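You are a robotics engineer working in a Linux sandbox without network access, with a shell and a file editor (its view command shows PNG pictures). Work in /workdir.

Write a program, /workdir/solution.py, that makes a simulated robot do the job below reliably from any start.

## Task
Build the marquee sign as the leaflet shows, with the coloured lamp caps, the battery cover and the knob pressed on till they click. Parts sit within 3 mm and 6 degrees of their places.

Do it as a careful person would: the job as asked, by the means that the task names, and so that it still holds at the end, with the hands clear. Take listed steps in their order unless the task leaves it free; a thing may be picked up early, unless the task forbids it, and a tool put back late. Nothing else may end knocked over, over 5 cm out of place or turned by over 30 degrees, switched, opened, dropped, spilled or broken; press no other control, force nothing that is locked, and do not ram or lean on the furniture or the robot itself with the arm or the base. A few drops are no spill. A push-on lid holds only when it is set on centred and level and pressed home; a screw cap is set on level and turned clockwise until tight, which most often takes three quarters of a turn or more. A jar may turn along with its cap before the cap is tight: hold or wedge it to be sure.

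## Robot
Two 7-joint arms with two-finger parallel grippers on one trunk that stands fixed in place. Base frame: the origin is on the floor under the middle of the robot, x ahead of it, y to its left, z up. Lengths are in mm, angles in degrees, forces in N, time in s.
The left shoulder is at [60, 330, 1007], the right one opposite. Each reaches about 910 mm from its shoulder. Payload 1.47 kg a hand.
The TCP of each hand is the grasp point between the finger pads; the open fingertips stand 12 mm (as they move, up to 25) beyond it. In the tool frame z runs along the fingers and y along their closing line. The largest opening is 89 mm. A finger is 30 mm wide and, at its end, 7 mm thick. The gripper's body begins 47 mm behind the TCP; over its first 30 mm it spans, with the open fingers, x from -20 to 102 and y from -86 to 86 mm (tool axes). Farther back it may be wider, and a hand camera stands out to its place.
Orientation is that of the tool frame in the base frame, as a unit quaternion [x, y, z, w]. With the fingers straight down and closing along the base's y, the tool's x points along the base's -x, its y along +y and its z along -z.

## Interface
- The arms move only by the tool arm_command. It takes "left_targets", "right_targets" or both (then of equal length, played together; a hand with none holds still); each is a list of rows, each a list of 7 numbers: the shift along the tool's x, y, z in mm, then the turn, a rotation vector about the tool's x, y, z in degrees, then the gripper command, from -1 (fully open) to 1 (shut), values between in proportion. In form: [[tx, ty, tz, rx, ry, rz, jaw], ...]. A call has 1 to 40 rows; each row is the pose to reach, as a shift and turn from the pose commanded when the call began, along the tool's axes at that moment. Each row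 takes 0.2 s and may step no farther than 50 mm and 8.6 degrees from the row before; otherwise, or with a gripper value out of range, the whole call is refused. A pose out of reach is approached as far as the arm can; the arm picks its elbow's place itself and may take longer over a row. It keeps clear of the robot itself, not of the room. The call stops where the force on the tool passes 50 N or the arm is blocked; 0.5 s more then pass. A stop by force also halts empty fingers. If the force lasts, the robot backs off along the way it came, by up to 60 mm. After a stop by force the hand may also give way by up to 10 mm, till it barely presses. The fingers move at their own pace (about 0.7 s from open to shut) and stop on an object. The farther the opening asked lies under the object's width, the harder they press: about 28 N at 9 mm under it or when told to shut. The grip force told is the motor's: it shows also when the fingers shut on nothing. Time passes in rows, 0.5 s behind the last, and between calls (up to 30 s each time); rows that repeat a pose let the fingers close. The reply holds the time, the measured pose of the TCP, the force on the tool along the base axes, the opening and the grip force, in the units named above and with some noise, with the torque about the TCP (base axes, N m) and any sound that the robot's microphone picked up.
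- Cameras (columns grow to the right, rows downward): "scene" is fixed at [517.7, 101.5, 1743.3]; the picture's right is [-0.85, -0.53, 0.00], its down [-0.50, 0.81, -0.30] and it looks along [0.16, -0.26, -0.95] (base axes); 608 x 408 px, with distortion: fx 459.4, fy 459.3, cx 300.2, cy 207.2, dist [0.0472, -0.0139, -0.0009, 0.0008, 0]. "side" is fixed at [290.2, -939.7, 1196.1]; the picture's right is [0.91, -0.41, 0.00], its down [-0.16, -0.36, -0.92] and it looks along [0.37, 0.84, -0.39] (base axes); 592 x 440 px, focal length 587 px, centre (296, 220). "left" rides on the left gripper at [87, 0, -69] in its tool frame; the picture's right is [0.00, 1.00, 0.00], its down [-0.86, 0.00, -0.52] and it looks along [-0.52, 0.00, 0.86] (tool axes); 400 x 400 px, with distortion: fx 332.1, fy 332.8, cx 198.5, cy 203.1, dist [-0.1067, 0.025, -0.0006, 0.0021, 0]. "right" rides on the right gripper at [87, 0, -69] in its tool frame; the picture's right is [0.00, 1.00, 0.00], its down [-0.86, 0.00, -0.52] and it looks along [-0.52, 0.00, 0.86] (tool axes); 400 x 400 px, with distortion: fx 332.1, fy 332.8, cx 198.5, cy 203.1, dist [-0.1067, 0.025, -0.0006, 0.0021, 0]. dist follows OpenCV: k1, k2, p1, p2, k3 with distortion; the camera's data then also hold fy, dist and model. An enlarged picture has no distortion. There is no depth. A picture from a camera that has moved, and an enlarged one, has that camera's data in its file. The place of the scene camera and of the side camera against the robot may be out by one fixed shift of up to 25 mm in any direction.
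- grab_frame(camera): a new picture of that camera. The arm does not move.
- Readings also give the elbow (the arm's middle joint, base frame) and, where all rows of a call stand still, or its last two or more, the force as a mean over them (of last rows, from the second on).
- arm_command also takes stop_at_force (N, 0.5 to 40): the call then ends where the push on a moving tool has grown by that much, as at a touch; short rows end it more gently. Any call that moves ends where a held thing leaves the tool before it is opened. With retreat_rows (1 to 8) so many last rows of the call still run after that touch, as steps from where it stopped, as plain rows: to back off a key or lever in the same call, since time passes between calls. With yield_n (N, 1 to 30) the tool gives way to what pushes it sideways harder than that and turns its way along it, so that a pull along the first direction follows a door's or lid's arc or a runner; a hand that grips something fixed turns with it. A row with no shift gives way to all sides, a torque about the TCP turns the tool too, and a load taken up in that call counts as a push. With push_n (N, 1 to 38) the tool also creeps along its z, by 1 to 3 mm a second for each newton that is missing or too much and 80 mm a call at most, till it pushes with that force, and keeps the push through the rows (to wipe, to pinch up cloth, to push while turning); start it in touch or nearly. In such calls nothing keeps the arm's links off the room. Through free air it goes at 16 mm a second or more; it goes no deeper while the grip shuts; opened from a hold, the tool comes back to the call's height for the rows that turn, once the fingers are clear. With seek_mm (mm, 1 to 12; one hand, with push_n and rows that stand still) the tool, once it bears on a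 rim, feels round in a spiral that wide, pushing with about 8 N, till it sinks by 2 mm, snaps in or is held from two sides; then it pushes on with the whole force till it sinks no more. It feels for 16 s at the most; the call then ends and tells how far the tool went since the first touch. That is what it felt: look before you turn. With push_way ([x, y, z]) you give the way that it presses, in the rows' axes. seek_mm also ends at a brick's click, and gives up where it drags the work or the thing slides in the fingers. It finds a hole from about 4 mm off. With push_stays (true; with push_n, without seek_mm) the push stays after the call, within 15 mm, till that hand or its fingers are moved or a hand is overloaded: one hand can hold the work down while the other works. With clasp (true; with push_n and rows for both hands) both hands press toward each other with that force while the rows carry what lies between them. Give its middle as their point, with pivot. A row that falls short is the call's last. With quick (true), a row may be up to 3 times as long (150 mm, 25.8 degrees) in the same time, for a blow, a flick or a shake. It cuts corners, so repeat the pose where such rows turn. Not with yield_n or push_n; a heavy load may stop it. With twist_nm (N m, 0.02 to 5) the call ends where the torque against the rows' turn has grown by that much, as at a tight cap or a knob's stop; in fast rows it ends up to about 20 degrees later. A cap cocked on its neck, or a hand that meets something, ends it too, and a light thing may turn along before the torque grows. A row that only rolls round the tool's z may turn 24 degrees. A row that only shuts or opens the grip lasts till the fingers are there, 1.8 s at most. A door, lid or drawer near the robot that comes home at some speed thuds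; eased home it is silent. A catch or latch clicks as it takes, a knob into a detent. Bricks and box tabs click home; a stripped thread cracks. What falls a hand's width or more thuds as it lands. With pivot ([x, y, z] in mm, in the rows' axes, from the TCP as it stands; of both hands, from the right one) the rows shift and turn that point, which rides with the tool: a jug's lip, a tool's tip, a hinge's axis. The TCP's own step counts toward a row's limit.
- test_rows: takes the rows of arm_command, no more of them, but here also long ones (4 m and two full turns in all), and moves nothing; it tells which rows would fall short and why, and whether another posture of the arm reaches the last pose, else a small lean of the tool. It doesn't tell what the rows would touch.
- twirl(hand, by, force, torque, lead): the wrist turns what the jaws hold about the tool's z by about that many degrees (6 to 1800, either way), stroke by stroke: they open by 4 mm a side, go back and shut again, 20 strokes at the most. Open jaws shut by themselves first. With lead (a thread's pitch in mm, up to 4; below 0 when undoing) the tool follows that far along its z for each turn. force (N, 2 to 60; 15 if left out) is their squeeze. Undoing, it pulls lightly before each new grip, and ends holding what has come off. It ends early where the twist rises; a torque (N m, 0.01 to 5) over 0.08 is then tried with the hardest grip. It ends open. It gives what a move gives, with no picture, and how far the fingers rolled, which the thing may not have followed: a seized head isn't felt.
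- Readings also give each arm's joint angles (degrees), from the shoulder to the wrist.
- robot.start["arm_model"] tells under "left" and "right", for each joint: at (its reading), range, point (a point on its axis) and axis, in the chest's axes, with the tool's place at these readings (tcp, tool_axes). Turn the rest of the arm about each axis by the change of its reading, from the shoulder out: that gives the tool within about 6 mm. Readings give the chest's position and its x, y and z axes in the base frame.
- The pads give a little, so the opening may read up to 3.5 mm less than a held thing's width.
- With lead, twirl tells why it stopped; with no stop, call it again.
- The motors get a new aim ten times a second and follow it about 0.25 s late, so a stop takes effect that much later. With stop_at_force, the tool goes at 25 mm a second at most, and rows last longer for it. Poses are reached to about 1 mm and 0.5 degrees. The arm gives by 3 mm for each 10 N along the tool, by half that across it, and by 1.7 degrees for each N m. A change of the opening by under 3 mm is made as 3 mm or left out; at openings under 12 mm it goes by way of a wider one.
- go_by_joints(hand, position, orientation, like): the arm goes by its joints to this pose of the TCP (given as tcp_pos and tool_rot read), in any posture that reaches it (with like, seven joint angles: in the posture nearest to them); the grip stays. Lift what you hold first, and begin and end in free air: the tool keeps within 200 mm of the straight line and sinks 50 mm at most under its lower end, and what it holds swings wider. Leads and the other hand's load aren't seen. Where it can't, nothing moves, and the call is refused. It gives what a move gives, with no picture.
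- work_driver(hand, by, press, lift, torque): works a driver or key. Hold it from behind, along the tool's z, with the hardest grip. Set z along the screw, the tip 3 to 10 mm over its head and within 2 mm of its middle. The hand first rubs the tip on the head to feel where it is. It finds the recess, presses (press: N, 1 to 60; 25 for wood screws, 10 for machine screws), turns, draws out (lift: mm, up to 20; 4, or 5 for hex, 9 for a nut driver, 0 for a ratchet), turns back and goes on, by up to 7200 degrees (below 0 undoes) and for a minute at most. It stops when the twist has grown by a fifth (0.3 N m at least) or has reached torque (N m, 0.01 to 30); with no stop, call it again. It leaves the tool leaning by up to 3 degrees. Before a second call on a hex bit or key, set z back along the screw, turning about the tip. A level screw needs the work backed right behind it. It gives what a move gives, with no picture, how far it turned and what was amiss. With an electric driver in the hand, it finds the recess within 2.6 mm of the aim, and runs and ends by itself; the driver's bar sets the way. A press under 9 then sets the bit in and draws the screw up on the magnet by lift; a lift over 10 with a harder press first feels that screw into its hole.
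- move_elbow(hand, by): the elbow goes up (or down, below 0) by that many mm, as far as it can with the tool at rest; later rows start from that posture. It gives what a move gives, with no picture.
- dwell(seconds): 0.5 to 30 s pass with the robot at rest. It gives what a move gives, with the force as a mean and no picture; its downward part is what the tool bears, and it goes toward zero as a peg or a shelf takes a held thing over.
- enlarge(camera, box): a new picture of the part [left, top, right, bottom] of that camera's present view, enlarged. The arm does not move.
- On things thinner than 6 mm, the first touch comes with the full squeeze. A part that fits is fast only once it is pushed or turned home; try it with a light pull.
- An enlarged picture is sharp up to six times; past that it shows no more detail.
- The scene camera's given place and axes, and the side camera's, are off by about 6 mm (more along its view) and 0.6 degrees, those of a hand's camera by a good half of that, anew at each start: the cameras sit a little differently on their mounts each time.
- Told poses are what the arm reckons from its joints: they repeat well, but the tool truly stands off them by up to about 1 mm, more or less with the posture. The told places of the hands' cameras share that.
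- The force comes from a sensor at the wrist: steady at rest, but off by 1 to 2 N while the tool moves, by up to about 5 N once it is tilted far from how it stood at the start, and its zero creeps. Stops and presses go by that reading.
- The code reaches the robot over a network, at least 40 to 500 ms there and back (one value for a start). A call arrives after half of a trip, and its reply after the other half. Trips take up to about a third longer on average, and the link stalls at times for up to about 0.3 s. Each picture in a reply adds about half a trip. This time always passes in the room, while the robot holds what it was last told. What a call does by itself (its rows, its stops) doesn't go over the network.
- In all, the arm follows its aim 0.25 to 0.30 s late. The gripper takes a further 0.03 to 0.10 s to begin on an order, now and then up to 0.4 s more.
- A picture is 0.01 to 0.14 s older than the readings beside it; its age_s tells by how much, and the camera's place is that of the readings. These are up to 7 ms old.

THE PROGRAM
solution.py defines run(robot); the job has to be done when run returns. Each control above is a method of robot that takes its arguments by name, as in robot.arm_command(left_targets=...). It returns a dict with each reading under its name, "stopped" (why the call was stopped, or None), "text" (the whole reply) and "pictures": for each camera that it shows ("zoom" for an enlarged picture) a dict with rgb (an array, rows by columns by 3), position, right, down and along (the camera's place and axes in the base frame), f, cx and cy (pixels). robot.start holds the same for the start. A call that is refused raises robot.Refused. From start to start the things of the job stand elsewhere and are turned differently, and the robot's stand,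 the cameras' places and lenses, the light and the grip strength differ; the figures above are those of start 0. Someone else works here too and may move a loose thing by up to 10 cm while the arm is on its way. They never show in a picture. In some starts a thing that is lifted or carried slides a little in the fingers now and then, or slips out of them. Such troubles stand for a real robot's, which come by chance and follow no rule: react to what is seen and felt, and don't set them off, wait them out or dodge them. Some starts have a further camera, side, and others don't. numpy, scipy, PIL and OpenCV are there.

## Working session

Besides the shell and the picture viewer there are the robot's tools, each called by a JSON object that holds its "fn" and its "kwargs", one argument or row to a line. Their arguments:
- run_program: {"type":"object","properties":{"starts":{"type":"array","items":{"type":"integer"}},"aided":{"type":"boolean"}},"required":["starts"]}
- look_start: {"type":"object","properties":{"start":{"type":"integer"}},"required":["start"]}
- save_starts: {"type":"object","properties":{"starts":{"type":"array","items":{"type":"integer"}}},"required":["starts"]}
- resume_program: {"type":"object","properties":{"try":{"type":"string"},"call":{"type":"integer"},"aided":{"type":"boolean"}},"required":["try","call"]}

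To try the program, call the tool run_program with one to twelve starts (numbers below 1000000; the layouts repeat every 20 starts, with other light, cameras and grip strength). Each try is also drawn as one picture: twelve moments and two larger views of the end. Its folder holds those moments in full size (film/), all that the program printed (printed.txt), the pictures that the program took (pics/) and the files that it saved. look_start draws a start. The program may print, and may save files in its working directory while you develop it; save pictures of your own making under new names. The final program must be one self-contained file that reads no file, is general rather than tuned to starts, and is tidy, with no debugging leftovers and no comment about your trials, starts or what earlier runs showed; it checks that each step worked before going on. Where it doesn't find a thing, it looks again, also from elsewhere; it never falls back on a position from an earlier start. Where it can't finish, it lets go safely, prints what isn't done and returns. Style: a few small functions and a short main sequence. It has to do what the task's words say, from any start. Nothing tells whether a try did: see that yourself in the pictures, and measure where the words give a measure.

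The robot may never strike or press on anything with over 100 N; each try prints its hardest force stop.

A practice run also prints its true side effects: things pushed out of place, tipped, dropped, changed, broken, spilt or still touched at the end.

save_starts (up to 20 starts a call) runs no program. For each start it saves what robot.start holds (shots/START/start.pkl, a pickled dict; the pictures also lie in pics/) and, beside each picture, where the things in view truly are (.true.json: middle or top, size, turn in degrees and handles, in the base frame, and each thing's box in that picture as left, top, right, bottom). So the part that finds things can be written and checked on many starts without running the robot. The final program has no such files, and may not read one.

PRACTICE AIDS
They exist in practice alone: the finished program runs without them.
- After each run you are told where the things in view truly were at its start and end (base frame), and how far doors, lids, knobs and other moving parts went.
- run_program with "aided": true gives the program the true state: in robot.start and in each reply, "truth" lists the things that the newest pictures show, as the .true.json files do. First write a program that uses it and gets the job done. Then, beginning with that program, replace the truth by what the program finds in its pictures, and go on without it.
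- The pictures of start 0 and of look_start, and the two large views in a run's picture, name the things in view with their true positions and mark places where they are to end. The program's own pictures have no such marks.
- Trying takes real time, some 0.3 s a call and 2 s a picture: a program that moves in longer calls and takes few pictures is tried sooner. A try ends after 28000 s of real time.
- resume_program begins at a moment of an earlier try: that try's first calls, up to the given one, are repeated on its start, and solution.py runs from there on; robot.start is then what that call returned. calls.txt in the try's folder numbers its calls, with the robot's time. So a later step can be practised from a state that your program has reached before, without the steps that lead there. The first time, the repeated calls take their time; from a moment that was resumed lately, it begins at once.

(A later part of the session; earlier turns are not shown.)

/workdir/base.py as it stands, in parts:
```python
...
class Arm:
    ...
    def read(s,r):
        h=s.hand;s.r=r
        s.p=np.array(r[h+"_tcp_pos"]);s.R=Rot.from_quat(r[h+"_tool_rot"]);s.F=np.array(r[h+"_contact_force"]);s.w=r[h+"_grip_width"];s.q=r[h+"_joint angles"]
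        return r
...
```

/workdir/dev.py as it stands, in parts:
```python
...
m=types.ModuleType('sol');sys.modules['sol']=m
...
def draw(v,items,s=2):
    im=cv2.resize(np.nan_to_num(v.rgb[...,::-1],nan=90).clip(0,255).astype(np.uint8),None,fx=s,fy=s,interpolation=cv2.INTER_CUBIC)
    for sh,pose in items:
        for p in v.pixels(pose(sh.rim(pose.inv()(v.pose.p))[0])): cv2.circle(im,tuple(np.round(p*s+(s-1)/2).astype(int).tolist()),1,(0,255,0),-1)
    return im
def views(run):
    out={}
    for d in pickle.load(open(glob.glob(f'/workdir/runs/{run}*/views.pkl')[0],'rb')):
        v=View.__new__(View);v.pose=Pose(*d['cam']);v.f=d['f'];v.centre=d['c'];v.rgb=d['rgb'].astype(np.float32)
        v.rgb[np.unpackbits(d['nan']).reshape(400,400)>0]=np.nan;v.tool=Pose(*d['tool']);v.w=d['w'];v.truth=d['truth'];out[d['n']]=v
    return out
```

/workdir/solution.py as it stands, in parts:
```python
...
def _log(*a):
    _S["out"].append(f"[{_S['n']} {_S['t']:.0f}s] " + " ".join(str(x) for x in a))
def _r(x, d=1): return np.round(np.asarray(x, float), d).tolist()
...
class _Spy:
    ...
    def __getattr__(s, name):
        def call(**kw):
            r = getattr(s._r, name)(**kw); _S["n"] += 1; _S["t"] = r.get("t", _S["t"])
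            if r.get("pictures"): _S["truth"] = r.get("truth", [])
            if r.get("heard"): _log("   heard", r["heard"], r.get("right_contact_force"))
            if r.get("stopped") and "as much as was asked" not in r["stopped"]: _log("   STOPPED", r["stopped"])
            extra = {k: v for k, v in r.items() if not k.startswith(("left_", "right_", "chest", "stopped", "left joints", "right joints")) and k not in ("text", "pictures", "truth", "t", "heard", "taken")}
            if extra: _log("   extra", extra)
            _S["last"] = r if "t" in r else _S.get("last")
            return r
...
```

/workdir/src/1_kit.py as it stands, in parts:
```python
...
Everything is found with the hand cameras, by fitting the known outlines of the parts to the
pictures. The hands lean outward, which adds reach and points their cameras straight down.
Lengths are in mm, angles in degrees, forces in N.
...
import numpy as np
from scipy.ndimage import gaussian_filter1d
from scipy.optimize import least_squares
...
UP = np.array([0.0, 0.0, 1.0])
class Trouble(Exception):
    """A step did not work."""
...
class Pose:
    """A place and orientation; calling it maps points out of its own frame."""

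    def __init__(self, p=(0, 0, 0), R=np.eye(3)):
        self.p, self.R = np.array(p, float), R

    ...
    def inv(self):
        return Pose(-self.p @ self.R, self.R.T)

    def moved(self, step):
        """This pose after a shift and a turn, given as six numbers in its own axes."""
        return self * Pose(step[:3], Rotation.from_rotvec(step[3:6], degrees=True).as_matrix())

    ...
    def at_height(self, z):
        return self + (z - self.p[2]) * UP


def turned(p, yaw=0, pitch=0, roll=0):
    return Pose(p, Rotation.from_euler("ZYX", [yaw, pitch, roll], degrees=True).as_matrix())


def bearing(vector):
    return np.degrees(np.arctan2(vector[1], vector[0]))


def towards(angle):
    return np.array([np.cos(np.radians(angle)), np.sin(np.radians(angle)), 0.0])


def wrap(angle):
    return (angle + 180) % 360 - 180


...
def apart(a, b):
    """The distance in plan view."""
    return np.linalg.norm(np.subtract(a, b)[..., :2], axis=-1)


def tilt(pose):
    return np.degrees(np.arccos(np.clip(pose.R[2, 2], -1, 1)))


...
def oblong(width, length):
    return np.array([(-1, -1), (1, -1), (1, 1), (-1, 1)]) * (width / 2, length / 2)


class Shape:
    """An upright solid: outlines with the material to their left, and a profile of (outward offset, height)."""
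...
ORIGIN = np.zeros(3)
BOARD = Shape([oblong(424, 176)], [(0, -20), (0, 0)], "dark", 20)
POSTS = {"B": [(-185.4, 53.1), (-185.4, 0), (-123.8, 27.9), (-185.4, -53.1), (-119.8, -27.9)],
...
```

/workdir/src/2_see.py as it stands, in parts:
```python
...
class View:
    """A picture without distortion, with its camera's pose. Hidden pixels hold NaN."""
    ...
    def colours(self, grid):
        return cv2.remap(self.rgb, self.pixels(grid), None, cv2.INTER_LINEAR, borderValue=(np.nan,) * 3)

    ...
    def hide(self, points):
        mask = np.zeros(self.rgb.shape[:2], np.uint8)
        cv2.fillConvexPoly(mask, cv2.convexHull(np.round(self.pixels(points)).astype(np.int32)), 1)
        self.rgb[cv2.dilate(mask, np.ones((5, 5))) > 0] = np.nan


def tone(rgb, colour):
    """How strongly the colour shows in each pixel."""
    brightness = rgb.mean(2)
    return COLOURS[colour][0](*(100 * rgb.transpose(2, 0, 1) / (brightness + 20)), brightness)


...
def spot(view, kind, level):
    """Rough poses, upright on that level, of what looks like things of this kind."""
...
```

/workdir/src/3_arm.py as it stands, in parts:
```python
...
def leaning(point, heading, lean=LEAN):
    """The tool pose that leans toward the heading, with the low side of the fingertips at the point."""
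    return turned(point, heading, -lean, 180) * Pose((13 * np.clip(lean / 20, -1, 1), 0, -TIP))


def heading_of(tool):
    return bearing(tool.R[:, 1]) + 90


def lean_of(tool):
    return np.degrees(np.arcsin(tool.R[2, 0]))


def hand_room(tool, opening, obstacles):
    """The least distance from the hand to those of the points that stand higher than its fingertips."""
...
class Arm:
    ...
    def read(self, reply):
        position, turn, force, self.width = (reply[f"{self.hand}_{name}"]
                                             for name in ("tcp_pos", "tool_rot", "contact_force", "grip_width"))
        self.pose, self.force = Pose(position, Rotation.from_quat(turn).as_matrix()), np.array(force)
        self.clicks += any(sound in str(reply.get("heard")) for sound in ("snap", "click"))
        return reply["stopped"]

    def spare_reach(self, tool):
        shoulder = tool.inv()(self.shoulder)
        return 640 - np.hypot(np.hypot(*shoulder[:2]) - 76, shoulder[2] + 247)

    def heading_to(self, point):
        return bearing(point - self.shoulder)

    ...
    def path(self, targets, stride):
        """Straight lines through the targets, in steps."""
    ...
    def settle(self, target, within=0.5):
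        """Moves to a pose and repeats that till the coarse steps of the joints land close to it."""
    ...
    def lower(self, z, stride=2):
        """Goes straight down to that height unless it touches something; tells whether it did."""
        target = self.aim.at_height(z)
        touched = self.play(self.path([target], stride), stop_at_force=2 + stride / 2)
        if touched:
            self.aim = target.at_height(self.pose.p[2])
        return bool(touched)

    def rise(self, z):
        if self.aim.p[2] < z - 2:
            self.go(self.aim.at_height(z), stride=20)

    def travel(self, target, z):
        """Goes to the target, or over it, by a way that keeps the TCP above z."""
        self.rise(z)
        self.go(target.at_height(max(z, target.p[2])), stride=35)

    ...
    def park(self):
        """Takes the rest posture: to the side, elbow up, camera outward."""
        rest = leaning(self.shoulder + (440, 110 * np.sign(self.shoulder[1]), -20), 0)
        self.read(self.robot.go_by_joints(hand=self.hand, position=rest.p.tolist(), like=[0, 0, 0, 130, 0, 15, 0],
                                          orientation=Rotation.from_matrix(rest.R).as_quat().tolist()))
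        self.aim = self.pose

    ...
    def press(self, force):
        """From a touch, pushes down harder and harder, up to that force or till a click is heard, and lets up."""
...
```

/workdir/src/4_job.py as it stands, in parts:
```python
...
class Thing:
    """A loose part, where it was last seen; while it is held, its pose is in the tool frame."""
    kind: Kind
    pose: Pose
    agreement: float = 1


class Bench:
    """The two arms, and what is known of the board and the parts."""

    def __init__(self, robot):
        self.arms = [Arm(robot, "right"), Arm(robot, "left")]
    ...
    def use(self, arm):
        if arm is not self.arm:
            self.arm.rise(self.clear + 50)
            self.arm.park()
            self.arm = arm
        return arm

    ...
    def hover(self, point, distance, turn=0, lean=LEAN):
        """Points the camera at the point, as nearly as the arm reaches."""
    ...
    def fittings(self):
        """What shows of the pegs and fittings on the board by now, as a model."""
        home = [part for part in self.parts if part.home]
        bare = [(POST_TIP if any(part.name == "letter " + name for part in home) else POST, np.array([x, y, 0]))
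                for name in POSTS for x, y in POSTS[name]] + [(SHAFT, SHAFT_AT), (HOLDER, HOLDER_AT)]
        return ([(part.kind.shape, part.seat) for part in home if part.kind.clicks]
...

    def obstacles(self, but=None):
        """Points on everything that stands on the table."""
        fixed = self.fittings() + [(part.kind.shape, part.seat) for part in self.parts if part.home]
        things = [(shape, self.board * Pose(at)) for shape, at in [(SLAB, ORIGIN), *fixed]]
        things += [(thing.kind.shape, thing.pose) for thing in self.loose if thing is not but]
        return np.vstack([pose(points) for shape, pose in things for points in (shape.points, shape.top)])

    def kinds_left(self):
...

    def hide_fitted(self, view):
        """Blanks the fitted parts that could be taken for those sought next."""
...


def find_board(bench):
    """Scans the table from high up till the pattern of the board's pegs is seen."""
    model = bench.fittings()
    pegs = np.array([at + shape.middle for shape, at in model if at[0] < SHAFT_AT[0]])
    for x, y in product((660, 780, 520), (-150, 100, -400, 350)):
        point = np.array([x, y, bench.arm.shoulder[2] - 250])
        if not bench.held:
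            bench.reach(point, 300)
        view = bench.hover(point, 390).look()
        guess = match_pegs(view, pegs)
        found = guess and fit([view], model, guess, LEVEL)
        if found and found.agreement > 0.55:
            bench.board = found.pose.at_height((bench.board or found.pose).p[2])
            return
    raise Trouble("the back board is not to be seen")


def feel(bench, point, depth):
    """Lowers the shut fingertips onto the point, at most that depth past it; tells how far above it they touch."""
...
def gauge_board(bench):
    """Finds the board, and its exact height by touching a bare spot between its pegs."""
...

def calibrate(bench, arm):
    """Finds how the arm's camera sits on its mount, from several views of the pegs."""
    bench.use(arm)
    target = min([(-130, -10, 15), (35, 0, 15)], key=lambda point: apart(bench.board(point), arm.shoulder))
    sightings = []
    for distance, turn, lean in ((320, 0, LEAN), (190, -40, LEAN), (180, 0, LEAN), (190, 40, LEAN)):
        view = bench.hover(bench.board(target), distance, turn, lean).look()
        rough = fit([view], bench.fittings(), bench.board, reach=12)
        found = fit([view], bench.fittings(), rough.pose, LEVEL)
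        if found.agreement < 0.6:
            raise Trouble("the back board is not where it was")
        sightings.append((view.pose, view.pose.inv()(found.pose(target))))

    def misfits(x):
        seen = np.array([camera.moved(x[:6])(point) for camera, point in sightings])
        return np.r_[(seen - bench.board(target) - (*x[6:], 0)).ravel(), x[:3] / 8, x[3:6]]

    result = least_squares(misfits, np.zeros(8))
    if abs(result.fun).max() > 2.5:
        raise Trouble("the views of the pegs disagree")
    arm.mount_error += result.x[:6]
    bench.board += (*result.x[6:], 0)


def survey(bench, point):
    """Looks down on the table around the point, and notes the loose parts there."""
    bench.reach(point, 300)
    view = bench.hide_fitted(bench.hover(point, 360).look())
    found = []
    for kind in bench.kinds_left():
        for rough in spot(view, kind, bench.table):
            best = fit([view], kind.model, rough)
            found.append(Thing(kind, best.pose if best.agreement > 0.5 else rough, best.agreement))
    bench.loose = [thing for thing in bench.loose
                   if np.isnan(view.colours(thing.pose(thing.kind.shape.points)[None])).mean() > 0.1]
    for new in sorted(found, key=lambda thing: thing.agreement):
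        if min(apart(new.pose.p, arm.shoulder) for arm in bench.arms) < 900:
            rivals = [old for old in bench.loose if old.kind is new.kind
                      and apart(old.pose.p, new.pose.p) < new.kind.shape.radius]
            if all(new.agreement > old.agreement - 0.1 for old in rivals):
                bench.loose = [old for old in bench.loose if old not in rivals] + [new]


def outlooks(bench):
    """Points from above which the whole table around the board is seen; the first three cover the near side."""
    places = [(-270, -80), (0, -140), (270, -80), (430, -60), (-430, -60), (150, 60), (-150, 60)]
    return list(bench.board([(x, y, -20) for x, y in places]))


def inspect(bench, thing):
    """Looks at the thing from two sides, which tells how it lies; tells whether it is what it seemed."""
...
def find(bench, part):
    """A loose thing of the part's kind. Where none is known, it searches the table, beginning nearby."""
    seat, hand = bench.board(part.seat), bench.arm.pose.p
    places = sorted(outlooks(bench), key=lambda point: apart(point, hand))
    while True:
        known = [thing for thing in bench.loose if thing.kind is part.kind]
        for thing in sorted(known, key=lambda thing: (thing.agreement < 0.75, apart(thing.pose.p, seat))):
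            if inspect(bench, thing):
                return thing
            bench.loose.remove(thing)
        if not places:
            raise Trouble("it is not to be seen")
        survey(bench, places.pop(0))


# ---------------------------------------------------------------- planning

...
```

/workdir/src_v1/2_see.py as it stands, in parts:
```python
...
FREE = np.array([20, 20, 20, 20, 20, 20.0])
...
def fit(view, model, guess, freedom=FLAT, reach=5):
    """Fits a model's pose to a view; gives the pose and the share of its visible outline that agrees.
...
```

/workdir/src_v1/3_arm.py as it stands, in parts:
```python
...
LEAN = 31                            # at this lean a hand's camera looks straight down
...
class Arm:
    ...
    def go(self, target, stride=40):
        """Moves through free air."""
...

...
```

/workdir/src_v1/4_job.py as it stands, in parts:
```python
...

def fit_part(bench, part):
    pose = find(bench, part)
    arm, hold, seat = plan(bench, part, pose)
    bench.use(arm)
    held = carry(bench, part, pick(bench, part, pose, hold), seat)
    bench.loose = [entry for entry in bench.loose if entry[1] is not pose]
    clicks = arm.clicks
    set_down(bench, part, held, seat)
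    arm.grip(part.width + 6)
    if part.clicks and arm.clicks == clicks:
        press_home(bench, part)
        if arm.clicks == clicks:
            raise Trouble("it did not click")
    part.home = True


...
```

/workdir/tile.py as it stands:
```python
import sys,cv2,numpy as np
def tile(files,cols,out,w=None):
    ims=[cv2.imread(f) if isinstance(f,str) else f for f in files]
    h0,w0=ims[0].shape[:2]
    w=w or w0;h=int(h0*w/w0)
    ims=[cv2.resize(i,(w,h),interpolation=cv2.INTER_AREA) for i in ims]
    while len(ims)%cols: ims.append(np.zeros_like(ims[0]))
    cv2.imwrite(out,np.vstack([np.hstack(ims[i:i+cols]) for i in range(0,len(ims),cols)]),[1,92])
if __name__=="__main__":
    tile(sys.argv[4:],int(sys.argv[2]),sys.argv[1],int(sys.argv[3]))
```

```bash
cd /workdir && python3 - <<'E'
p='src/4_job.py'; s=open(p).read()
s=s[:s.index('# ---------------------------------------------------------------- planning')]
a=s.index('def survey('); b=s.index('def outlooks')
s=s[:a]+'''def survey(bench, point):
    """Looks down on the table around the point, and notes the loose parts there."""
    bench.reach(point, 300)
    view = bench.hide_fitted(bench.hover(point, 360).look())
    things = [thing for thing in bench.loose
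              if np.isnan(view.colours(thing.pose(thing.kind.shape.points)[None])).mean() > 0.1]
    for kind in bench.kinds_left():
        for rough in spot(view, kind, bench.table):
            found = fit([view], kind.model, rough) if kind.small else fit([view], kind.model, rough, FREE, reach=9)
            if (kind.small or found.agreement > 0.5) and min(apart(rough.p, arm.shoulder) for arm in bench.arms) < 880:
                things.append(Thing(kind, found.pose if found.agreement > 0.5 else rough, found.agreement))
    bench.loose = []
    for thing in sorted(things, key=lambda thing: -thing.agreement - 0.15 * (thing.kind is bench.kinds_left()[0])):
        if not any(thing.overlaps(other) for other in bench.loose):
            bench.loose.append(thing)


'''+s[b:]
s=s.replace('''    agreement: float = 1

''','''    agreement: float = 1

    def overlaps(self, other):
        size = min(self.kind.shape.radius, other.kind.shape.radius)
        return self.kind.small == other.kind.small and apart(self.pose.p, other.pose.p) < size + 3

''')
s=s.replace("def obstacles(self, but=None):","def obstacles(self):").replace("for thing in self.loose if thing is not but]","for thing in self.loose if thing.agreement > 0.3]")
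s=s.replace('''            if inspect(bench, thing):
                return thing
            bench.loose.remove(thing)
''','''            bench.loose.remove(thing)
            if inspect(bench, thing):
                return thing
''')
open('src/4_find.py','w').write(s)
import os; os.remove(p)
p='src/1_kit.py'; s=open(p).read()
s=s.replace('''BOARD = Shape([oblong(424, 176)], [(0, -20), (0, 0)], "dark", 20)''','''BOARD = Shape([oblong(424, 176)], [(0, -20), (0, 0)], "dark", 6)''')
open(p,'w').write(s)
p='src/4_find.py'; s=open(p).read(); s=s.replace("SLAB","BOARD"); open(p,'w').write(s)
E
cat > src/5_plan.py <<'E'
# ---------------------------------------------------------------- planning

LEANS = (LEAN, 42, 15, 0, -15, 60)


def choose(options, check, least=-2000):
    """The best of the (merit, option) pairs, after the slow check has added its own merit, which is at most 0."""
    best = least, None
    for merit, option in sorted(options, key=lambda pair: -pair[0]):
        if merit > best[0]:
            best = max(best, (merit + check(option), option), key=lambda pair: pair[0])
    return best


def comfort(bench, arm, tool):
    """The merit of a tool pose for the arm."""
    twist = abs(wrap(heading_of(tool) - arm.heading_to(tool.p)))
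    reach = min(arm.spare_reach(tool), arm.spare_reach(tool.at_height(bench.clear)))
    return 20 * min(reach, 0) - twist ** 2 / 100 - abs(lean_of(tool) - LEAN) if twist < 100 and reach > -4 else -np.inf


def roominess(tool, opening, obstacles):
    room = hand_room(tool, opening, obstacles)
    return 10 * min(room - 4, 0) + 100 * min(room, 0)


def breadth(kind, held):
    """The width between the fingers of a thing that has this pose in the tool frame."""
    return np.ptp(held(kind.shape.points)[:, 1]) if kind.small else kind.width


def grips(bench, thing, lean):
    """The (merit, tool pose) pairs with that lean in which the thing can be gripped where it lies."""
    kind, pose = thing.kind, thing.pose
    if not kind.small:
        return [(back / 5 - 3 * k, pose * leaning(grip[:3] - back * towards(grip[3] + turn), grip[3] + turn, lean))
                for (k, grip), turn, back in product(enumerate(kind.grips), (0, 180), (5, 0))]
    points = pose(kind.shape.points)
    widths = np.array([np.ptp(points @ towards(heading + 90)) for heading in range(360)])
    narrowest = np.nonzero(widths == minimum_filter1d(widths, 61, mode="wrap"))[0]
    foot = Pose(pose(kind.shape.middle)).at_height(max(points[:, 2].min(), bench.table)).p
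    return [(-15 * extra, leaning(foot + (2.7 + extra) * UP, heading, lean))
            for heading, extra in product(narrowest if np.ptp(widths) > 2 else range(0, 360, 10), (0, 3, 6))]


def seatings(bench, arm, part, held):
    """The (merit, tool pose) pairs that put the part, held like this, on its seat."""
    turns = range(0, 360, part.kind.symmetry) if abs(breadth(part.kind, held) - part.kind.width) < 5 else []
    return [(0, bench.board * turned(part.seat, turn) * held.inv()) for turn in turns]


def restings(bench, arm, part, held):
    """The (merit, tool pose) pairs that lay the part on a free place: best upright, or else with its top outward."""
    kind, obstacles, options = part.kind, bench.obstacles()[::5], []
    places = sorted(bench.clearings, key=lambda place: abs(apart(place, arm.shoulder) - 580)
                    - 20 * min(apart(obstacles, place).min() - kind.shape.radius, 30))
    for place, turn, lean in product(places[:2], (0, -45, 45, -90, 90), LEANS):
        tool = leaning(place + 2 * UP, arm.heading_to(place) + turn, lean)
        pose = tool * held
        lift = max(place[2] - pose(kind.shape.points)[:, 2].min(), 0)
        axis, period = (2, 360) if tilt(pose) > 35 else (1, kind.symmetry)
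        askew = abs(wrap(bearing(pose.R[:, axis]) - arm.heading_to(place), period))
        options.append((-4 * max(tilt(pose) - 15 * kind.small, 0) - 1.3 * askew,
                        tool + (*(place - pose(kind.shape.middle))[:2], lift)))
    return options


def best_end(bench, arm, part, held, ends):
    """The best of the (merit, tool pose) pairs that `ends` gives."""
    obstacles, opening = bench.obstacles(), breadth(part.kind, held) + 6
    return choose([(merit + comfort(bench, arm, tool), tool) for merit, tool in ends(bench, arm, part, held)],
                  lambda tool: roominess(tool, opening, obstacles))


def plan(bench, part, thing, ends, leans, least):
    """The arm and the grip that bring the thing best to one of the ends; None if there is no good way."""
    obstacles = np.vstack([bench.obstacles(), thing.pose(thing.kind.shape.points)])

    def check(option):
        arm, tool = option
        held = tool.inv() * thing.pose
        merit = roominess(tool, breadth(thing.kind, held) + 9, obstacles)
        return merit + best_end(bench, arm, part, held, ends)[0] if merit > -350 else -np.inf

    return choose([(merit + comfort(bench, arm, tool) - 20 * (arm is not bench.arm), (arm, tool))
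                   for lean in leans for merit, tool in grips(bench, thing, lean) for arm in bench.arms], check, least)[1]


E
cat > src/6_job.py <<'E'
# ---------------------------------------------------------------- the job

ATTEMPTS = 10


def check_hold(arm, held):
    if abs(arm.width + 1 - breadth(held.kind, held.pose)) > 4.5:
        raise Trouble(f"the fingers are {arm.width:.0f} mm apart")


def pick(bench, thing, arm, tool):
    """Takes a last look at the thing, grips it and lifts it."""
    bench.use(arm)
    kind, held = thing.kind, Thing(thing.kind, tool.inv() * thing.pose)
    above = (np.ptp(thing.pose(kind.shape.points)[:, 2]) + 6) * UP
    arm.opening = opening = breadth(kind, held.pose) + 9
    arm.travel(tool + above, bench.clear)
    if arm.lower((tool + above).p[2], 5):
        raise Trouble("something is in the way")
    found = fit([bench.hide_fitted(arm.look())], kind.model, thing.pose)
    if found.agreement < 0.45:
        raise Trouble("it is no longer where it was seen")
    tool = found.pose * held.pose.inv() if kind.symmetry > 90 else tool + (found.pose.p - thing.pose.p)
    arm.settle(tool + above, 0.8)
    if arm.lower(tool.p[2], 4):
        if arm.pose.p[2] > tool.p[2] + 4:
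            raise Trouble("the fingers met something")
        arm.go(arm.aim + UP)
    arm.grip(0)
    if abs(arm.width + 1 - breadth(kind, held.pose)) > 4.5:
        arm.grip(opening)
        raise Trouble("the fingers did not close on it")
    held.pose += (tool.p - arm.pose.p) @ tool.R * (1, 0, 1)
    bench.held = held
    if abs(thing.pose.p[2] - bench.table) < 1:
        bench.clearings.append(thing.pose.p)
    arm.rise(bench.clear)


def release(bench):
    bench.arm.grip(bench.arm.width + 7)
    bench.held = None


def align(bench, part):
    """Looks at the held part and at the board; gives the tool pose that seats it, or None if the board has moved."""
    arm, held, kind = bench.arm, bench.held, part.kind
    tool = best_end(bench, arm, part, held.pose, seatings)[1]
    if not tool:
        raise Trouble("its seat is out of reach")
    seat = bench.board.inv() * tool * held.pose
    arm.travel((tool + -35 * towards(heading_of(tool))).at_height(bench.clear + 15), bench.clear)
    check_hold(arm, held)
    view = arm.look()
    play = np.array([5, 3, 1.5, 0, 2, 1] if kind.symmetry > 90 else [5, 3, 0, 0, 0, 0])
    found = fit([view], kind.model, arm.pose * held.pose, play, turned(ORIGIN, heading_of(tool)).R)
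    if found.agreement < 0.45:
        raise Trouble("it has shifted in the fingers")
    held.pose = arm.pose.inv() * found.pose
    view.hide(found.pose(kind.shape.points))
    board = fit([view], bench.fittings() + [(BOARD, ORIGIN)], bench.board)
    if board.agreement < 0.45:
        return find_board(bench)
    bench.board = board.pose
    return bench.board * seat * held.pose.inv()


def set_down(bench, part):
    """Lowers the held part onto its seat, feeling around in small circles where it catches; tells if it went on."""
    arm, tool = bench.arm, align(bench, part)
    if not tool:
        return False
    arm.go(tool.at_height(bench.clear), tool + (part.entry + 10) * UP)
    arm.settle(tool + (part.entry + 5) * UP)
    for radius in (0.8, 1.5, 2.2, 3, 0):
        arm.lower(tool.p[2] - 4)
        check_hold(arm, bench.held)
        if arm.pose.p[2] - tool.p[2] < 2.5 + part.entry / 4.5:
            return True
        centre = arm.aim + -3.5 * UP
        arm.play([centre] + [centre + radius * towards(a) for a in range(0, 400, 36)] + [centre])
        arm.play([centre.at_height(arm.pose.p[2])])
    return False


def press_home(bench, part):
    """Presses on the part's top with the shut fingertips, till it clicks or, if it has no catch, lies flush."""
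    top = bench.board(part.seat + (*part.kind.pad, part.kind.shape.height))
    arm = bench.arm
    for _ in range(2):
        clicks, proud = arm.clicks, feel(bench, top, 5 if part.kind.clicks else 11)
        if not part.kind.clicks and abs(proud) < 1.5:
            return
        arm.press(41 if part.kind.clicks and proud < 6 else 10)
        if arm.clicks > clicks:
            return
    raise Trouble("it does not go home")


def on_seat(bench, part, thing):
    pose = bench.board.inv() * thing.pose
    return (apart(pose.p, part.seat) < 3 and abs(pose.p[2] - part.seat[2]) < 3.5 and tilt(pose) < 8
            and abs(wrap(bearing(pose.R[:, 0]), part.kind.symmetry)) < 6)


def fit_part(bench, part):
    thing = find(bench, part)
    if on_seat(bench, part, thing):
        return press_home(bench, part)
    upright = tilt(thing.pose) < 8 or not part.kind.small
    direct = upright and plan(bench, part, thing, seatings, LEANS[:2], -250)
    grip = direct or plan(bench, part, thing, restings, LEANS, -1200)
    if not grip:
        raise Trouble("the fingers cannot get at it")
    pick(bench, thing, *grip)
    if not direct:
        raise Trouble("it has to be laid down and gripped anew")
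    clicks = bench.arm.clicks
    if not any(set_down(bench, part) for _ in range(2)):
        raise Trouble("it does not go onto its seat")
    release(bench)
    if bench.arm.clicks == clicks:
        press_home(bench, part)


def let_go(bench, part):
    """Lays what the hand still holds on a free place."""
    arm = bench.arm
    if bench.held:
        arm.rise(bench.clear)
    if bench.held and arm.width > 8:
        tool = best_end(bench, arm, part, bench.held.pose, restings)[1] or arm.aim.at_height(bench.table)
        arm.travel(tool, bench.clear + 10)
        arm.lower(tool.p[2] - 6, 3)
        release(bench)
    bench.held = None


def persist(bench, name, step, part=None):
    """Repeats a step till it works; after a trouble it lets go and looks at what has happened."""
    reason = None
    for _ in range(ATTEMPTS):
        try:
            if reason and part:
                let_go(bench, part)
                survey(bench, bench.arm.pose.at_height(bench.table).p)
            return step()
        except (Trouble, bench.arm.robot.Refused) as trouble:
            reason = trouble
            print("retry", name, trouble)
    raise Trouble(f"{name}: {reason}")


def prepare(bench):
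    for arm in bench.arms:
        arm.rise(bench.clear)
        arm.park()
    gauge_board(bench)
    calibrate(bench, bench.arm)
    for point in outlooks(bench)[:2]:
        survey(bench, point)
    calibrate(bench, next(arm for arm in bench.arms if arm is not bench.arm))
    survey(bench, outlooks(bench)[2])


def run(robot):
    bench = Bench(robot)
    try:
        persist(bench, "back board", lambda: prepare(bench))
        for part in bench.parts:
            persist(bench, part.name, lambda: fit_part(bench, part), part)
            part.home = True
    except Trouble as trouble:
        print("Stopped at", trouble)
    bench.arm.rise(bench.clear + 50)
    bench.arm.park()
E
python3 - <<'E'
p='/workdir/src/1_kit.py'; s=open(p).read()
s=s.replace('''def wrap(angle):
    return (angle + 180) % 360 - 180''','''def wrap(angle, period=360):
    return (angle + period / 2) % period - period / 2''')
s=s.replace("import gaussian_filter1d","import gaussian_filter1d, minimum_filter1d")
open(p,'w').write(s)
p='/workdir/src/4_find.py'; s=open(p).read()
s=s.replace("places = [(-270, -80), (0, -140), (270, -80),","places = [(240, -90), (0, -160), (-280, -90),")
open(p,'w').write(s)
E
cat > src/debug.py <<'E'


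# ---- development logging
import pickle as _pk, time as _time, sys as _sys, traceback as _tb
_S = dict(n=0, truth=[], views=[], t=0, out=[])
def _log(*a):
    _S["out"].append(f"[{_S['n']} {_S['t']:.0f}s] " + " ".join(str(x) for x in a))
def _r(x, d=1): return np.round(np.asarray(x, float), d).tolist()
def _ps(p): return f"{_r(p.p)} yaw {bearing(p.R[:, 0]):.1f} tilt {tilt(p):.1f}"
def _ts(t): return f"{_r(t.p)} h {wrap(heading_of(t)):.0f} l {lean_of(t):.0f}"
def _near(p, d=25):
    return [(t["name"][:10], *t["centre"], t["yaw"], t["tilt"]) for t in _S["truth"] if np.hypot(*(np.array(t["centre"]) - p)[:2]) < d and abs(t["centre"][2] - p[2] - 10) < 32]
class _Spy:
    def __init__(s, robot): s._r, s.start, s.Refused = robot, robot.start, robot.Refused
    def __getattr__(s, name):
        def call(**kw):
            r = getattr(s._r, name)(**kw); _S["n"] += 1; _S["t"] = r.get("t", _S["t"])
            if r.get("pictures"): _S["truth"] = r.get("truth", [])
            if r.get("heard"): _log("   heard", r["heard"], r.get("left_contact_force" if "left_targets" in kw else "right_contact_force"))
            if r.get("stopped") and "as much as was asked" not in r["stopped"]: _log("   STOPPED", r["stopped"], r.get("left_tcp_pos" if "left_targets" in kw else "right_tcp_pos"))
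            _S["last"] = r if "t" in r else _S.get("last")
            return r
        return call
def _wrap(owner, name, after):
    f = owner[name] if isinstance(owner, dict) else getattr(owner, name)
    def g(*a, **k):
        try: r = f(*a, **k)
        except Trouble as t:
            if not hasattr(t, "told"): _log("  !!", name, t); t.told = 1
            raise
        after(r, *a, **k); return r
    owner.__setitem__(name, g) if isinstance(owner, dict) else setattr(owner, name, g)
def _view(v, arm, *a, **k):
    _S["views"].append(dict(n=_S["n"], png=cv2.imencode(".png", np.nan_to_num(v.rgb).round().clip(0, 255).astype(np.uint8))[1], nan=np.packbits(np.isnan(v.rgb[..., 0])), cam=(v.pose.p, v.pose.R), f=v.f, c=v.centre, tool=(arm.pose.p, arm.pose.R), w=arm.width, truth=_S["truth"], by=_caller(3), hand=arm.hand, fits=[]))
    v.rec = _S["views"][-1]
def _caller(k):
    f = _sys._getframe(k)
    while f.f_code.co_name.startswith("<") or f.f_code.co_name == "g": f = f.f_back
    return f.f_code.co_name
def _kn(k): return next(p.name for p in _S["bench"].parts if p.kind is k or p.kind.shape is k).rstrip(" 1")
def _fit(r, v, m, g, *a, **k):
    by = _caller(3)
    if by in ("survey", "locate"): return
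    name = _kn(m[0][0]) if len(m) < 3 else "board"
    for x in v: x.rec["fits"].append((name, r.pose.p, r.pose.R, r.agreement))
    _log("   fit", by, name, _ps(r.pose), f"ag {r.agreement:.2f} ev {r.evidence}", "d", _r(r.pose.p - g.p), _near(r.pose.p, 14) if len(m) < 3 else "")
def _locate(r, v, k, n):
    if r.agreement:
        for x in v: x.rec["fits"].append((_kn(k), r.pose.p, r.pose.R, r.agreement))
        _log("   locate", _kn(k), _ps(r.pose), f"ag {r.agreement:.2f} ev {r.evidence}", _near(r.pose.p))
def _state(b):
    return dict(n=_S["n"], board=(b.board.p, b.board.R), home=[p.home for p in b.parts], err=[a.mount_error.copy() for a in b.arms], arm=b.arms.index(b.arm), clearings=list(b.clearings))
_G = globals()
_wrap(Bench, "__init__", lambda r, b, *a: _S.update(bench=b))
_wrap(Arm, "look", _view)
_wrap(Arm, "lower", lambda r, a, z, *x, **k: r and _log("   touch", _caller(3), _r(a.pose.p), "above aim", _r(a.pose.p[2] - z), _r(a.force), a.width))
_wrap(_G, "feel", lambda r, *a: _log("   feel", _r(r)))
_wrap(_G, "find_board", lambda r, b, *a: _log("board", _ps(b.board)))
_wrap(_G, "calibrate", lambda r, b, a: _log("calib", a.hand, _r(a.mount_error, 2), _ps(b.board)))
_wrap(_G, "survey", lambda r, b, p: _log("survey", b.arm.hand, _r(p, 0), "; ".join(f"{_kn(t.kind)} {t.pose.p[0]:.0f},{t.pose.p[1]:.0f} {t.agreement:.2f}" for t in b.loose)))
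_wrap(_G, "find", lambda r, b, p: _log(p.name, "FOUND", _ps(r.pose), _near(r.pose.p)))
_wrap(_G, "plan", lambda r, b, p, t, e, *a: _log("   plan", e.__name__, r and (r[0].hand, _ts(r[1]))))
_wrap(_G, "fit", _fit)
_wrap(_G, "locate", _locate)
_wrap(_G, "pick", lambda r, b, *a: _log("   picked", b.arm.width))
_wrap(_G, "release", lambda r, b: _log("   released", _ts(b.arm.pose), _r(_S["last"][b.arm.hand + "_joint angles"], 0)))
_wrap(_G, "fit_part", lambda r, b, p: (_log("DONE", p.name), _S["states"].append(_state(b))))
_wrap(_G, "prepare", lambda r, b: _S["states"].append(_state(b)))
_run, _print = run, print
def print(*a):
    _log("PRINT", *a); _print(*a)
def run(robot):
    _S.update(n=0, truth=[], views=[], t=0, out=[], states=[]); t0 = _time.time(); c0 = _time.process_time()
    try: _G.get("_main", _run)(_Spy(robot))
    except Exception:
        _log(_tb.format_exc()); raise
    finally:
        _log(f"wall {_time.time() - t0:.0f} from {_time.strftime('%H:%M:%S', _time.gmtime(t0))} cpu {_time.process_time() - c0:.0f} views {len(_S['views'])}")
        open("log.txt", "w").write("\n".join(_S["out"]) + "\n"); _pk.dump(_S["views"], open("views.pkl", "wb")); _pk.dump(_S["states"], open("states.pkl", "wb"))
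E
cat > t5.py <<'E'
from dev import *
import time,tile
V=views('009')
print([(n,round(v.pose.p[2])) for n,v in V.items()][:30])
start=pickle.load(open('shots/0/start.pkl','rb'))
class R: pass
r=R(); r.start=start
b=Bench(r); b.board=turned((763,-180,764),-90)
kn=lambda k:next(p.name for p in b.parts if p.kind is k)
class A:
    def __init__(s,v): s.v=v
    def look(s): return s.v
b.reach=lambda *a:None
for n,v in V.items():
    if v.pose.p[2]>1090 and n>20 and n<100:
        b.hover=lambda *a:A(v)
        t=time.time(); survey(b,None); print(n,time.time()-t,[(kn(t.kind),t.pose.p.round().tolist(),round(t.agreement,2)) for t in b.loose])
for part in b.parts:
    c=[t for t in b.loose if t.kind is part.kind]
    if not c: print('none',part.name); part.home=True; continue
    th=min(c,key=lambda t:(t.agreement<.75,apart(t.pose.p,b.board(part.seat)))); b.loose.remove(th)
    th.pose=turned(th.pose.p,bearing(th.pose.R[:,0])).at_height(744)
    t=time.time(); g=plan(b,part,th,seatings,LEANS[:2],-250)
    if g:
        e=best_end(b,g[0],part,g[1].inv()*th.pose,seatings)
        print(part.name,th.pose.p,g[0].hand,g[1].p,round(wrap(heading_of(g[1]))),round(lean_of(g[1])),'end',round(e[0]),round(wrap(heading_of(e[1]))),round(time.time()-t,2)); b.arm=g[0]
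    else: print('noplan',part.name)
    part.home=True
E
python3 t5.py
```

```text
[(4, 1146), (7, 1077), (9, 968), (11, 970), (13, 968), (15, 961), (19, 1078), (21, 968), (23, 971), (25, 968), (27, 961), (29, 1125), (31, 959), (34, 902), (40, 969), (42, 946), (48, 1126), (50, 1124), (52, 1127), (54, 960), (57, 902), (58, 902), (61, 1013), (64, 961), (67, 904), (75, 954), (78, 1014), (80, 960), (83, 909), (91, 968)]
29 1.9184305667877197 [('letter R', [798.0, -483.0, 738.0], np.float64(0.87)), ('yellow cap 1', [625.0, -211.0, 744.0], np.float64(1.0)), ('green cap 1', [626.0, -331.0, 744.0], np.float64(1.0)), ('blue cap 1', [626.0, -271.0, 744.0], np.float64(1.0)), ('blue cap 1', [570.0, -361.0, 744.0], np.float64(1.0)), ('yellow cap 1', [570.0, -301.0, 744.0], np.float64(0.98)), ('knob', [580.0, -431.0, 744.0], np.float64(0.9)), ('battery pack', [660.0, -445.0, 744.0], np.float64(0.87)), ('battery cover', [655.0, -528.0, 744.0], np.float64(0.62)), ('battery cover', [874.0, -297.0, 744.0], np.float64(0.5)), ('battery cover', [604.0, -195.0, 744.0], np.float64(0.45)), ('battery cover', [656.0, -205.0, 744.0], np.float64(0.4)), ('battery cover', [560.0, -384.0, 744.0], np.float64(0.38)), ('battery cover', [709.0, -421.0, 744.0], np.float64(0.38)), ('battery cover', [610.0, -289.0, 744.0], np.float64(0.36)), ('battery cover', [562.0, -472.0, 744.0], np.float64(0.35)), ('battery cover', [772.0, -534.0, 744.0], np.float64(0.33)), ('battery cover', [544.0, -283.0, 744.0], np.float64(0.31)), ('battery cover', [622.0, -409.0, 744.0], np.float64(0.31)), ('battery cover', [718.0, -480.0, 744.0], np.float64(0.29)), ('battery cover', [760.0, -600.0, 744.0], np.float64(0.29)), ('battery cover', [658.0, -321.0, 744.0], np.float64(0.29)), ('battery cover', [860.0, -399.0, 744.0], np.float64(0.28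)), ('battery cover', [562.0, -519.0, 744.0], np.float64(0.21)), ('battery cover', [836.0, -589.0, 744.0], np.float64(0.18)), ('battery cover', [668.0, -600.0, 744.0], np.float64(0.03)), ('battery pack', [432.0, -522.0, 744.0], np.float64(0.0)), ('battery cover', [589.0, -591.0, 744.0], np.float64(0.0))]
48 1.7452106475830078 [('letter R', [763.0, -239.0, 764.0], np.float64(0.91)), ('green cap 1', [626.0, -331.0, 744.0], np.float64(1.0)), ('blue cap 1', [570.0, -361.0, 744.0], np.float64(1.0)), ('yellow cap 1', [625.0, -211.0, 744.0], np.float64(1.0)), ('blue cap 1', [626.0, -271.0, 744.0], np.float64(1.0)), ('blue cap 1', [569.0, -181.0, 744.0], np.float64(1.0)), ('yellow cap 1', [570.0, -301.0, 744.0], np.float64(0.98)), ('green cap 1', [570.0, -241.0, 744.0], np.float64(0.98)), ('knob', [579.0, -432.0, 744.0], np.float64(0.97)), ('battery pack', [660.0, -446.0, 744.0], np.float64(0.86)), ('battery cover', [655.0, -528.0, 744.0], np.float64(0.62)), ('battery cover', [881.0, -347.0, 744.0], np.float64(0.56)), ('battery pack', [486.0, -549.0, 744.0], np.float64(0.55)), ('battery cover', [881.0, -264.0, 744.0], np.float64(0.52)), ('battery cover', [621.0, -416.0, 744.0], np.float64(0.47)), ('battery cover', [609.0, -287.0, 744.0], np.float64(0.47)), ('battery cover', [604.0, -195.0, 744.0], np.float64(0.45)), ('battery cover', [561.0, -389.0, 744.0], np.float64(0.44)), ('battery cover', [657.0, -207.0, 744.0], np.float64(0.41)), ('battery cover', [559.0, -195.0, 744.0], np.float64(0.39)), ('battery cover', [562.0, -472.0, 744.0], np.float64(0.35)), ('battery cover', [544.0, -283.0, 744.0], np.float64(0.31)), ('battery cover', [756.0, -600.0, 744.0], np.float64(0.29)), ('battery cover', [709.0, -420.0, 744.0], np.float64(0.29)), ('battery cover', [860.0, -399.0, 744.0], np.float64(0.28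)), ('battery cover', [825.0, -600.0, 744.0], np.float64(0.27)), ('battery cover', [562.0, -519.0, 744.0], np.float64(0.21)), ('battery cover', [571.0, -590.0, 744.0], np.float64(0.17)), ('battery cover', [668.0, -600.0, 744.0], np.float64(0.03)), ('battery pack', [432.0, -522.0, 744.0], np.float64(0.0))]
50 1.95664644241333 [('letter R', [765.0, -239.0, 762.0], np.float64(0.91)), ('yellow cap 1', [570.0, -0.0, 744.0], np.float64(1.0)), ('yellow cap 1', [571.0, -121.0, 744.0], np.float64(1.0)), ('yellow cap 1', [626.0, -30.0, 744.0], np.float64(1.0)), ('yellow cap 1', [627.0, -211.0, 744.0], np.float64(1.0)), ('green cap 1', [570.0, -61.0, 744.0], np.float64(1.0)), ('green cap 1', [627.0, -150.0, 744.0], np.float64(1.0)), ('blue cap 1', [627.0, -90.0, 744.0], np.float64(1.0)), ('blue cap 1', [571.0, -181.0, 744.0], np.float64(1.0)), ('blue cap 1', [628.0, -271.0, 744.0], np.float64(1.0)), ('blue cap 1', [572.0, -360.0, 744.0], np.float64(1.0)), ('green cap 1', [570.0, -241.0, 744.0], np.float64(0.98)), ('green cap 1', [628.0, -330.0, 744.0], np.float64(0.98)), ('knob', [579.0, -432.0, 744.0], np.float64(0.97)), ('yellow cap 1', [572.0, -301.0, 744.0], np.float64(0.96)), ('battery pack', [660.0, -446.0, 744.0], np.float64(0.86)), ('battery cover', [655.0, -528.0, 744.0], np.float64(0.62)), ('battery cover', [881.0, -347.0, 744.0], np.float64(0.56)), ('battery pack', [486.0, -549.0, 744.0], np.float64(0.55)), ('battery cover', [881.0, -264.0, 744.0], np.float64(0.52)), ('battery cover', [621.0, -416.0, 744.0], np.float64(0.47)), ('battery cover', [561.0, -389.0, 744.0], np.float64(0.44)), ('battery cover', [558.0, 35.0, 744.0], np.float64(0.42)), ('battery cover', [556.0, -25.0, 744.0], np.float64(0.42)), ('battery cover', [559.0, -195.0, 744.0], np.float64(0.39)), ('battery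 cover', [609.0, -222.0, 744.0], np.float64(0.38)), ('battery cover', [562.0, -472.0, 744.0], np.float64(0.35)), ('battery cover', [544.0, -283.0, 744.0], np.float64(0.31)), ('battery cover', [553.0, -82.0, 744.0], np.float64(0.31)), ('battery cover', [547.0, -325.0, 744.0], np.float64(0.3)), ('battery cover', [604.0, -276.0, 744.0], np.float64(0.3)), ('battery cover', [756.0, -600.0, 744.0], np.float64(0.29)), ('battery cover', [709.0, -420.0, 744.0], np.float64(0.29)), ('battery cover', [860.0, -399.0, 744.0], np.float64(0.28)), ('battery cover', [825.0, -600.0, 744.0], np.float64(0.27)), ('battery cover', [610.0, -106.0, 744.0], np.float64(0.23)), ('battery cover', [657.0, -196.0, 744.0], np.float64(0.23)), ('battery cover', [621.0, -352.0, 744.0], np.float64(0.23)), ('battery cover', [562.0, -519.0, 744.0], np.float64(0.21)), ('battery cover', [658.0, 54.0, 744.0], np.float64(0.21)), ('battery cover', [657.0, -3.0, 744.0], np.float64(0.21)), ('battery cover', [571.0, -590.0, 744.0], np.float64(0.17)), ('battery cover', [668.0, -600.0, 744.0], np.float64(0.03)), ('battery pack', [432.0, -522.0, 744.0], np.float64(0.0))]
52 2.002608299255371 [('letter R', [765.0, -239.0, 762.0], np.float64(0.91)), ('yellow cap 1', [571.0, -121.0, 744.0], np.float64(1.0)), ('yellow cap 1', [626.0, -30.0, 744.0], np.float64(1.0)), ('yellow cap 1', [627.0, -211.0, 744.0], np.float64(1.0)), ('green cap 1', [570.0, -61.0, 744.0], np.float64(1.0)), ('green cap 1', [627.0, -150.0, 744.0], np.float64(1.0)), ('blue cap 1', [627.0, -90.0, 744.0], np.float64(1.0)), ('blue cap 1', [571.0, -181.0, 744.0], np.float64(1.0)), ('blue cap 1', [628.0, -271.0, 744.0], np.float64(1.0)), ('blue cap 1', [572.0, -360.0, 744.0], np.float64(1.0)), ('green cap 1', [570.0, -241.0, 744.0], np.float64(0.98)), ('green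 cap 1', [628.0, -330.0, 744.0], np.float64(0.98)), ('knob', [579.0, -432.0, 744.0], np.float64(0.97)), ('yellow cap 1', [572.0, -301.0, 744.0], np.float64(0.96)), ('yellow cap 1', [572.0, -1.0, 744.0], np.float64(0.96)), ('letter A', [626.0, 120.0, 743.0], np.float64(0.94)), ('letter B', [796.0, 121.0, 743.0], np.float64(0.94)), ('battery pack', [660.0, -446.0, 744.0], np.float64(0.86)), ('battery cover', [655.0, -528.0, 744.0], np.float64(0.62)), ('battery cover', [881.0, -347.0, 744.0], np.float64(0.56)), ('battery pack', [486.0, -549.0, 744.0], np.float64(0.55)), ('battery cover', [881.0, -264.0, 744.0], np.float64(0.52)), ('battery cover', [621.0, -416.0, 744.0], np.float64(0.47)), ('battery cover', [559.0, 231.0, 744.0], np.float64(0.46)), ('battery cover', [561.0, -389.0, 744.0], np.float64(0.44)), ('battery cover', [558.0, 35.0, 744.0], np.float64(0.42)), ('battery cover', [556.0, -25.0, 744.0], np.float64(0.42)), ('battery cover', [559.0, -195.0, 744.0], np.float64(0.39)), ('battery cover', [609.0, -222.0, 744.0], np.float64(0.38)), ('battery cover', [562.0, -472.0, 744.0], np.float64(0.35)), ('battery cover', [660.0, -144.0, 744.0], np.float64(0.33)), ('battery cover', [544.0, -283.0, 744.0], np.float64(0.31)), ('battery cover', [553.0, -82.0, 744.0], np.float64(0.31)), ('battery cover', [660.0, 243.0, 744.0], np.float64(0.31)), ('battery cover', [547.0, -325.0, 744.0], np.float64(0.3)), ('battery cover', [604.0, -276.0, 744.0], np.float64(0.3)), ('battery cover', [756.0, -600.0, 744.0], np.float64(0.29)), ('battery cover', [709.0, -420.0, 744.0], np.float64(0.29)), ('battery cover', [712.0, 243.0, 744.0], np.float64(0.29)), ('battery cover', [660.0, 62.0, 744.0], np.float64(0.29)), ('battery cover', [860.0, -399.0, 744.0], np.float64(0.28)), ('battery cover',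 [784.0, 243.0, 744.0], np.float64(0.28)), ('battery cover', [825.0, -600.0, 744.0], np.float64(0.27)), ('battery cover', [610.0, -106.0, 744.0], np.float64(0.23)), ('battery cover', [657.0, -196.0, 744.0], np.float64(0.23)), ('battery cover', [621.0, -352.0, 744.0], np.float64(0.23)), ('battery cover', [562.0, -519.0, 744.0], np.float64(0.21)), ('battery cover', [657.0, -3.0, 744.0], np.float64(0.21)), ('battery cover', [541.0, 138.0, 744.0], np.float64(0.19)), ('battery cover', [727.0, -88.0, 744.0], np.float64(0.18)), ('battery cover', [571.0, -590.0, 744.0], np.float64(0.17)), ('battery cover', [610.0, 29.0, 744.0], np.float64(0.09)), ('battery cover', [668.0, -600.0, 744.0], np.float64(0.03)), ('battery pack', [432.0, -522.0, 744.0], np.float64(0.0))]
letter R [ 765.43 -239.16  744.  ] right [ 719.89 -264.73  775.37] 29 31 end -5 28 0.02
letter A [626.39 119.71 744.  ] left [565.71 156.68 775.37] -14 31 end -3 -15 0.01
letter B [795.64 120.93 744.  ] left [761.07 153.93 777.37] 0 31 end -7 0 0.02
yellow cap 1 [626.18 -29.92 744.  ] left [624.81 -29.13 774.57] -30 31 end 0 -21 0.03
noplan yellow cap 2
noplan yellow cap 3
yellow cap 4 [ 570.66 -120.62  744.  ] left [ 569.65 -119.41  774.57] -50 31 end 0 -31 0.05
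yellow cap 5 [ 572.19 -300.56  744.  ] left [ 570.98 -299.55  780.57] -40 31 end 0 -29 0.16
noplan green cap 1
noplan green cap 2
noplan green cap 3
green cap 4 [ 628.07 -329.94  744.  ] right [ 626.49 -329.94  774.57] 0 31 end -1 26 0.04
blue cap 1 [ 627.85 -270.64  744.  ] right [ 627.31 -269.16  774.57] -70 31 end 0 5 0.1
noplan blue cap 2
blue cap 3 [626.63 -90.31 744.  ] right [625.07 -90.59 774.57] 10 31 end 0 9 0.03
noplan blue cap 4
battery pack [ 660.44 -445.78  744.  ] right [ 658.87 -445.81  775.07] 1 31 end -32 0 0.02
noplan battery cover
noplan knob
```

```bash
cd /workdir && cat > t6.py <<'E'
from dev import *
import tile
V=views('009')
ims=[]
for n in (29,508,518):
    v=V[n]; ims.append(draw(v,[],1))
for c in ('white','black'):
  for n in (29,508,518):
    t=np.nan_to_num(tone(V[n].rgb,c)); lo,hi=np.percentile(t,[1,99.8]); print(c,n,lo,hi); ims.append(cv2.cvtColor(((t-lo)/(hi-lo)*255).clip(0,255).astype(np.uint8),cv2.COLOR_GRAY2BGR))
tile.tile(ims,3,'v/a.jpg')
v=V[29]
for name,p in dict(cover=(655,-520,769),mat=(700,-560,744),mat2=(600,-480,744),table=(700,-620,744),board=(760,-370,764),knob=(580,-430,762),bat=(660,-445,761),batk=(676,-445,761)).items(): print(name,v.colours(np.array([[p]],float)))
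E
python3 t6.py; python3 - <<'E'
import sys; sys.path.insert(0,'/workdir')
from dev import *
import cv2,tile
ims=[]
for s in range(20):
    st=pickle.load(open(f'/workdir/shots/{s}/start.pkl','rb')); c=st['pictures']['scene']
    v=View(c,Pose(c['position'],np.c_[c['right'],c['down'],c['along']]))
    x,y=np.meshgrid(np.arange(560,760,1.),np.arange(-620,-420,1.))
    im=np.nan_to_num(v.colours(np.stack([x,y,0*x+760],2)))
    ims.append(im[...,::-1].astype(np.uint8))
tile.tile(ims,7,'/workdir/v/b.jpg')
E
```

```text
white 29 0.0 133.125
white 508 0.0 138.75
white 518 0.0 138.125
black 29 -90.53254699707031 90.69771936035173
black 508 -57.92537021636963 6.785133361816406
black 518 -92.58160400390625 107.19424795532228
cover [[[184.53 191.44 197.44]]]
mat [[[148.04 143.22 133.04]]]
mat2 [[[149.66 146.06 135.66]]]
table [[[157.   152.79 142.95]]]
board [[[76.72 61.72 54.81]]]
knob [[[125.28 106.93  54.93]]]
bat [[[175.   119.44  68.63]]]
batk [[[44.91 49.   56.97]]]
```

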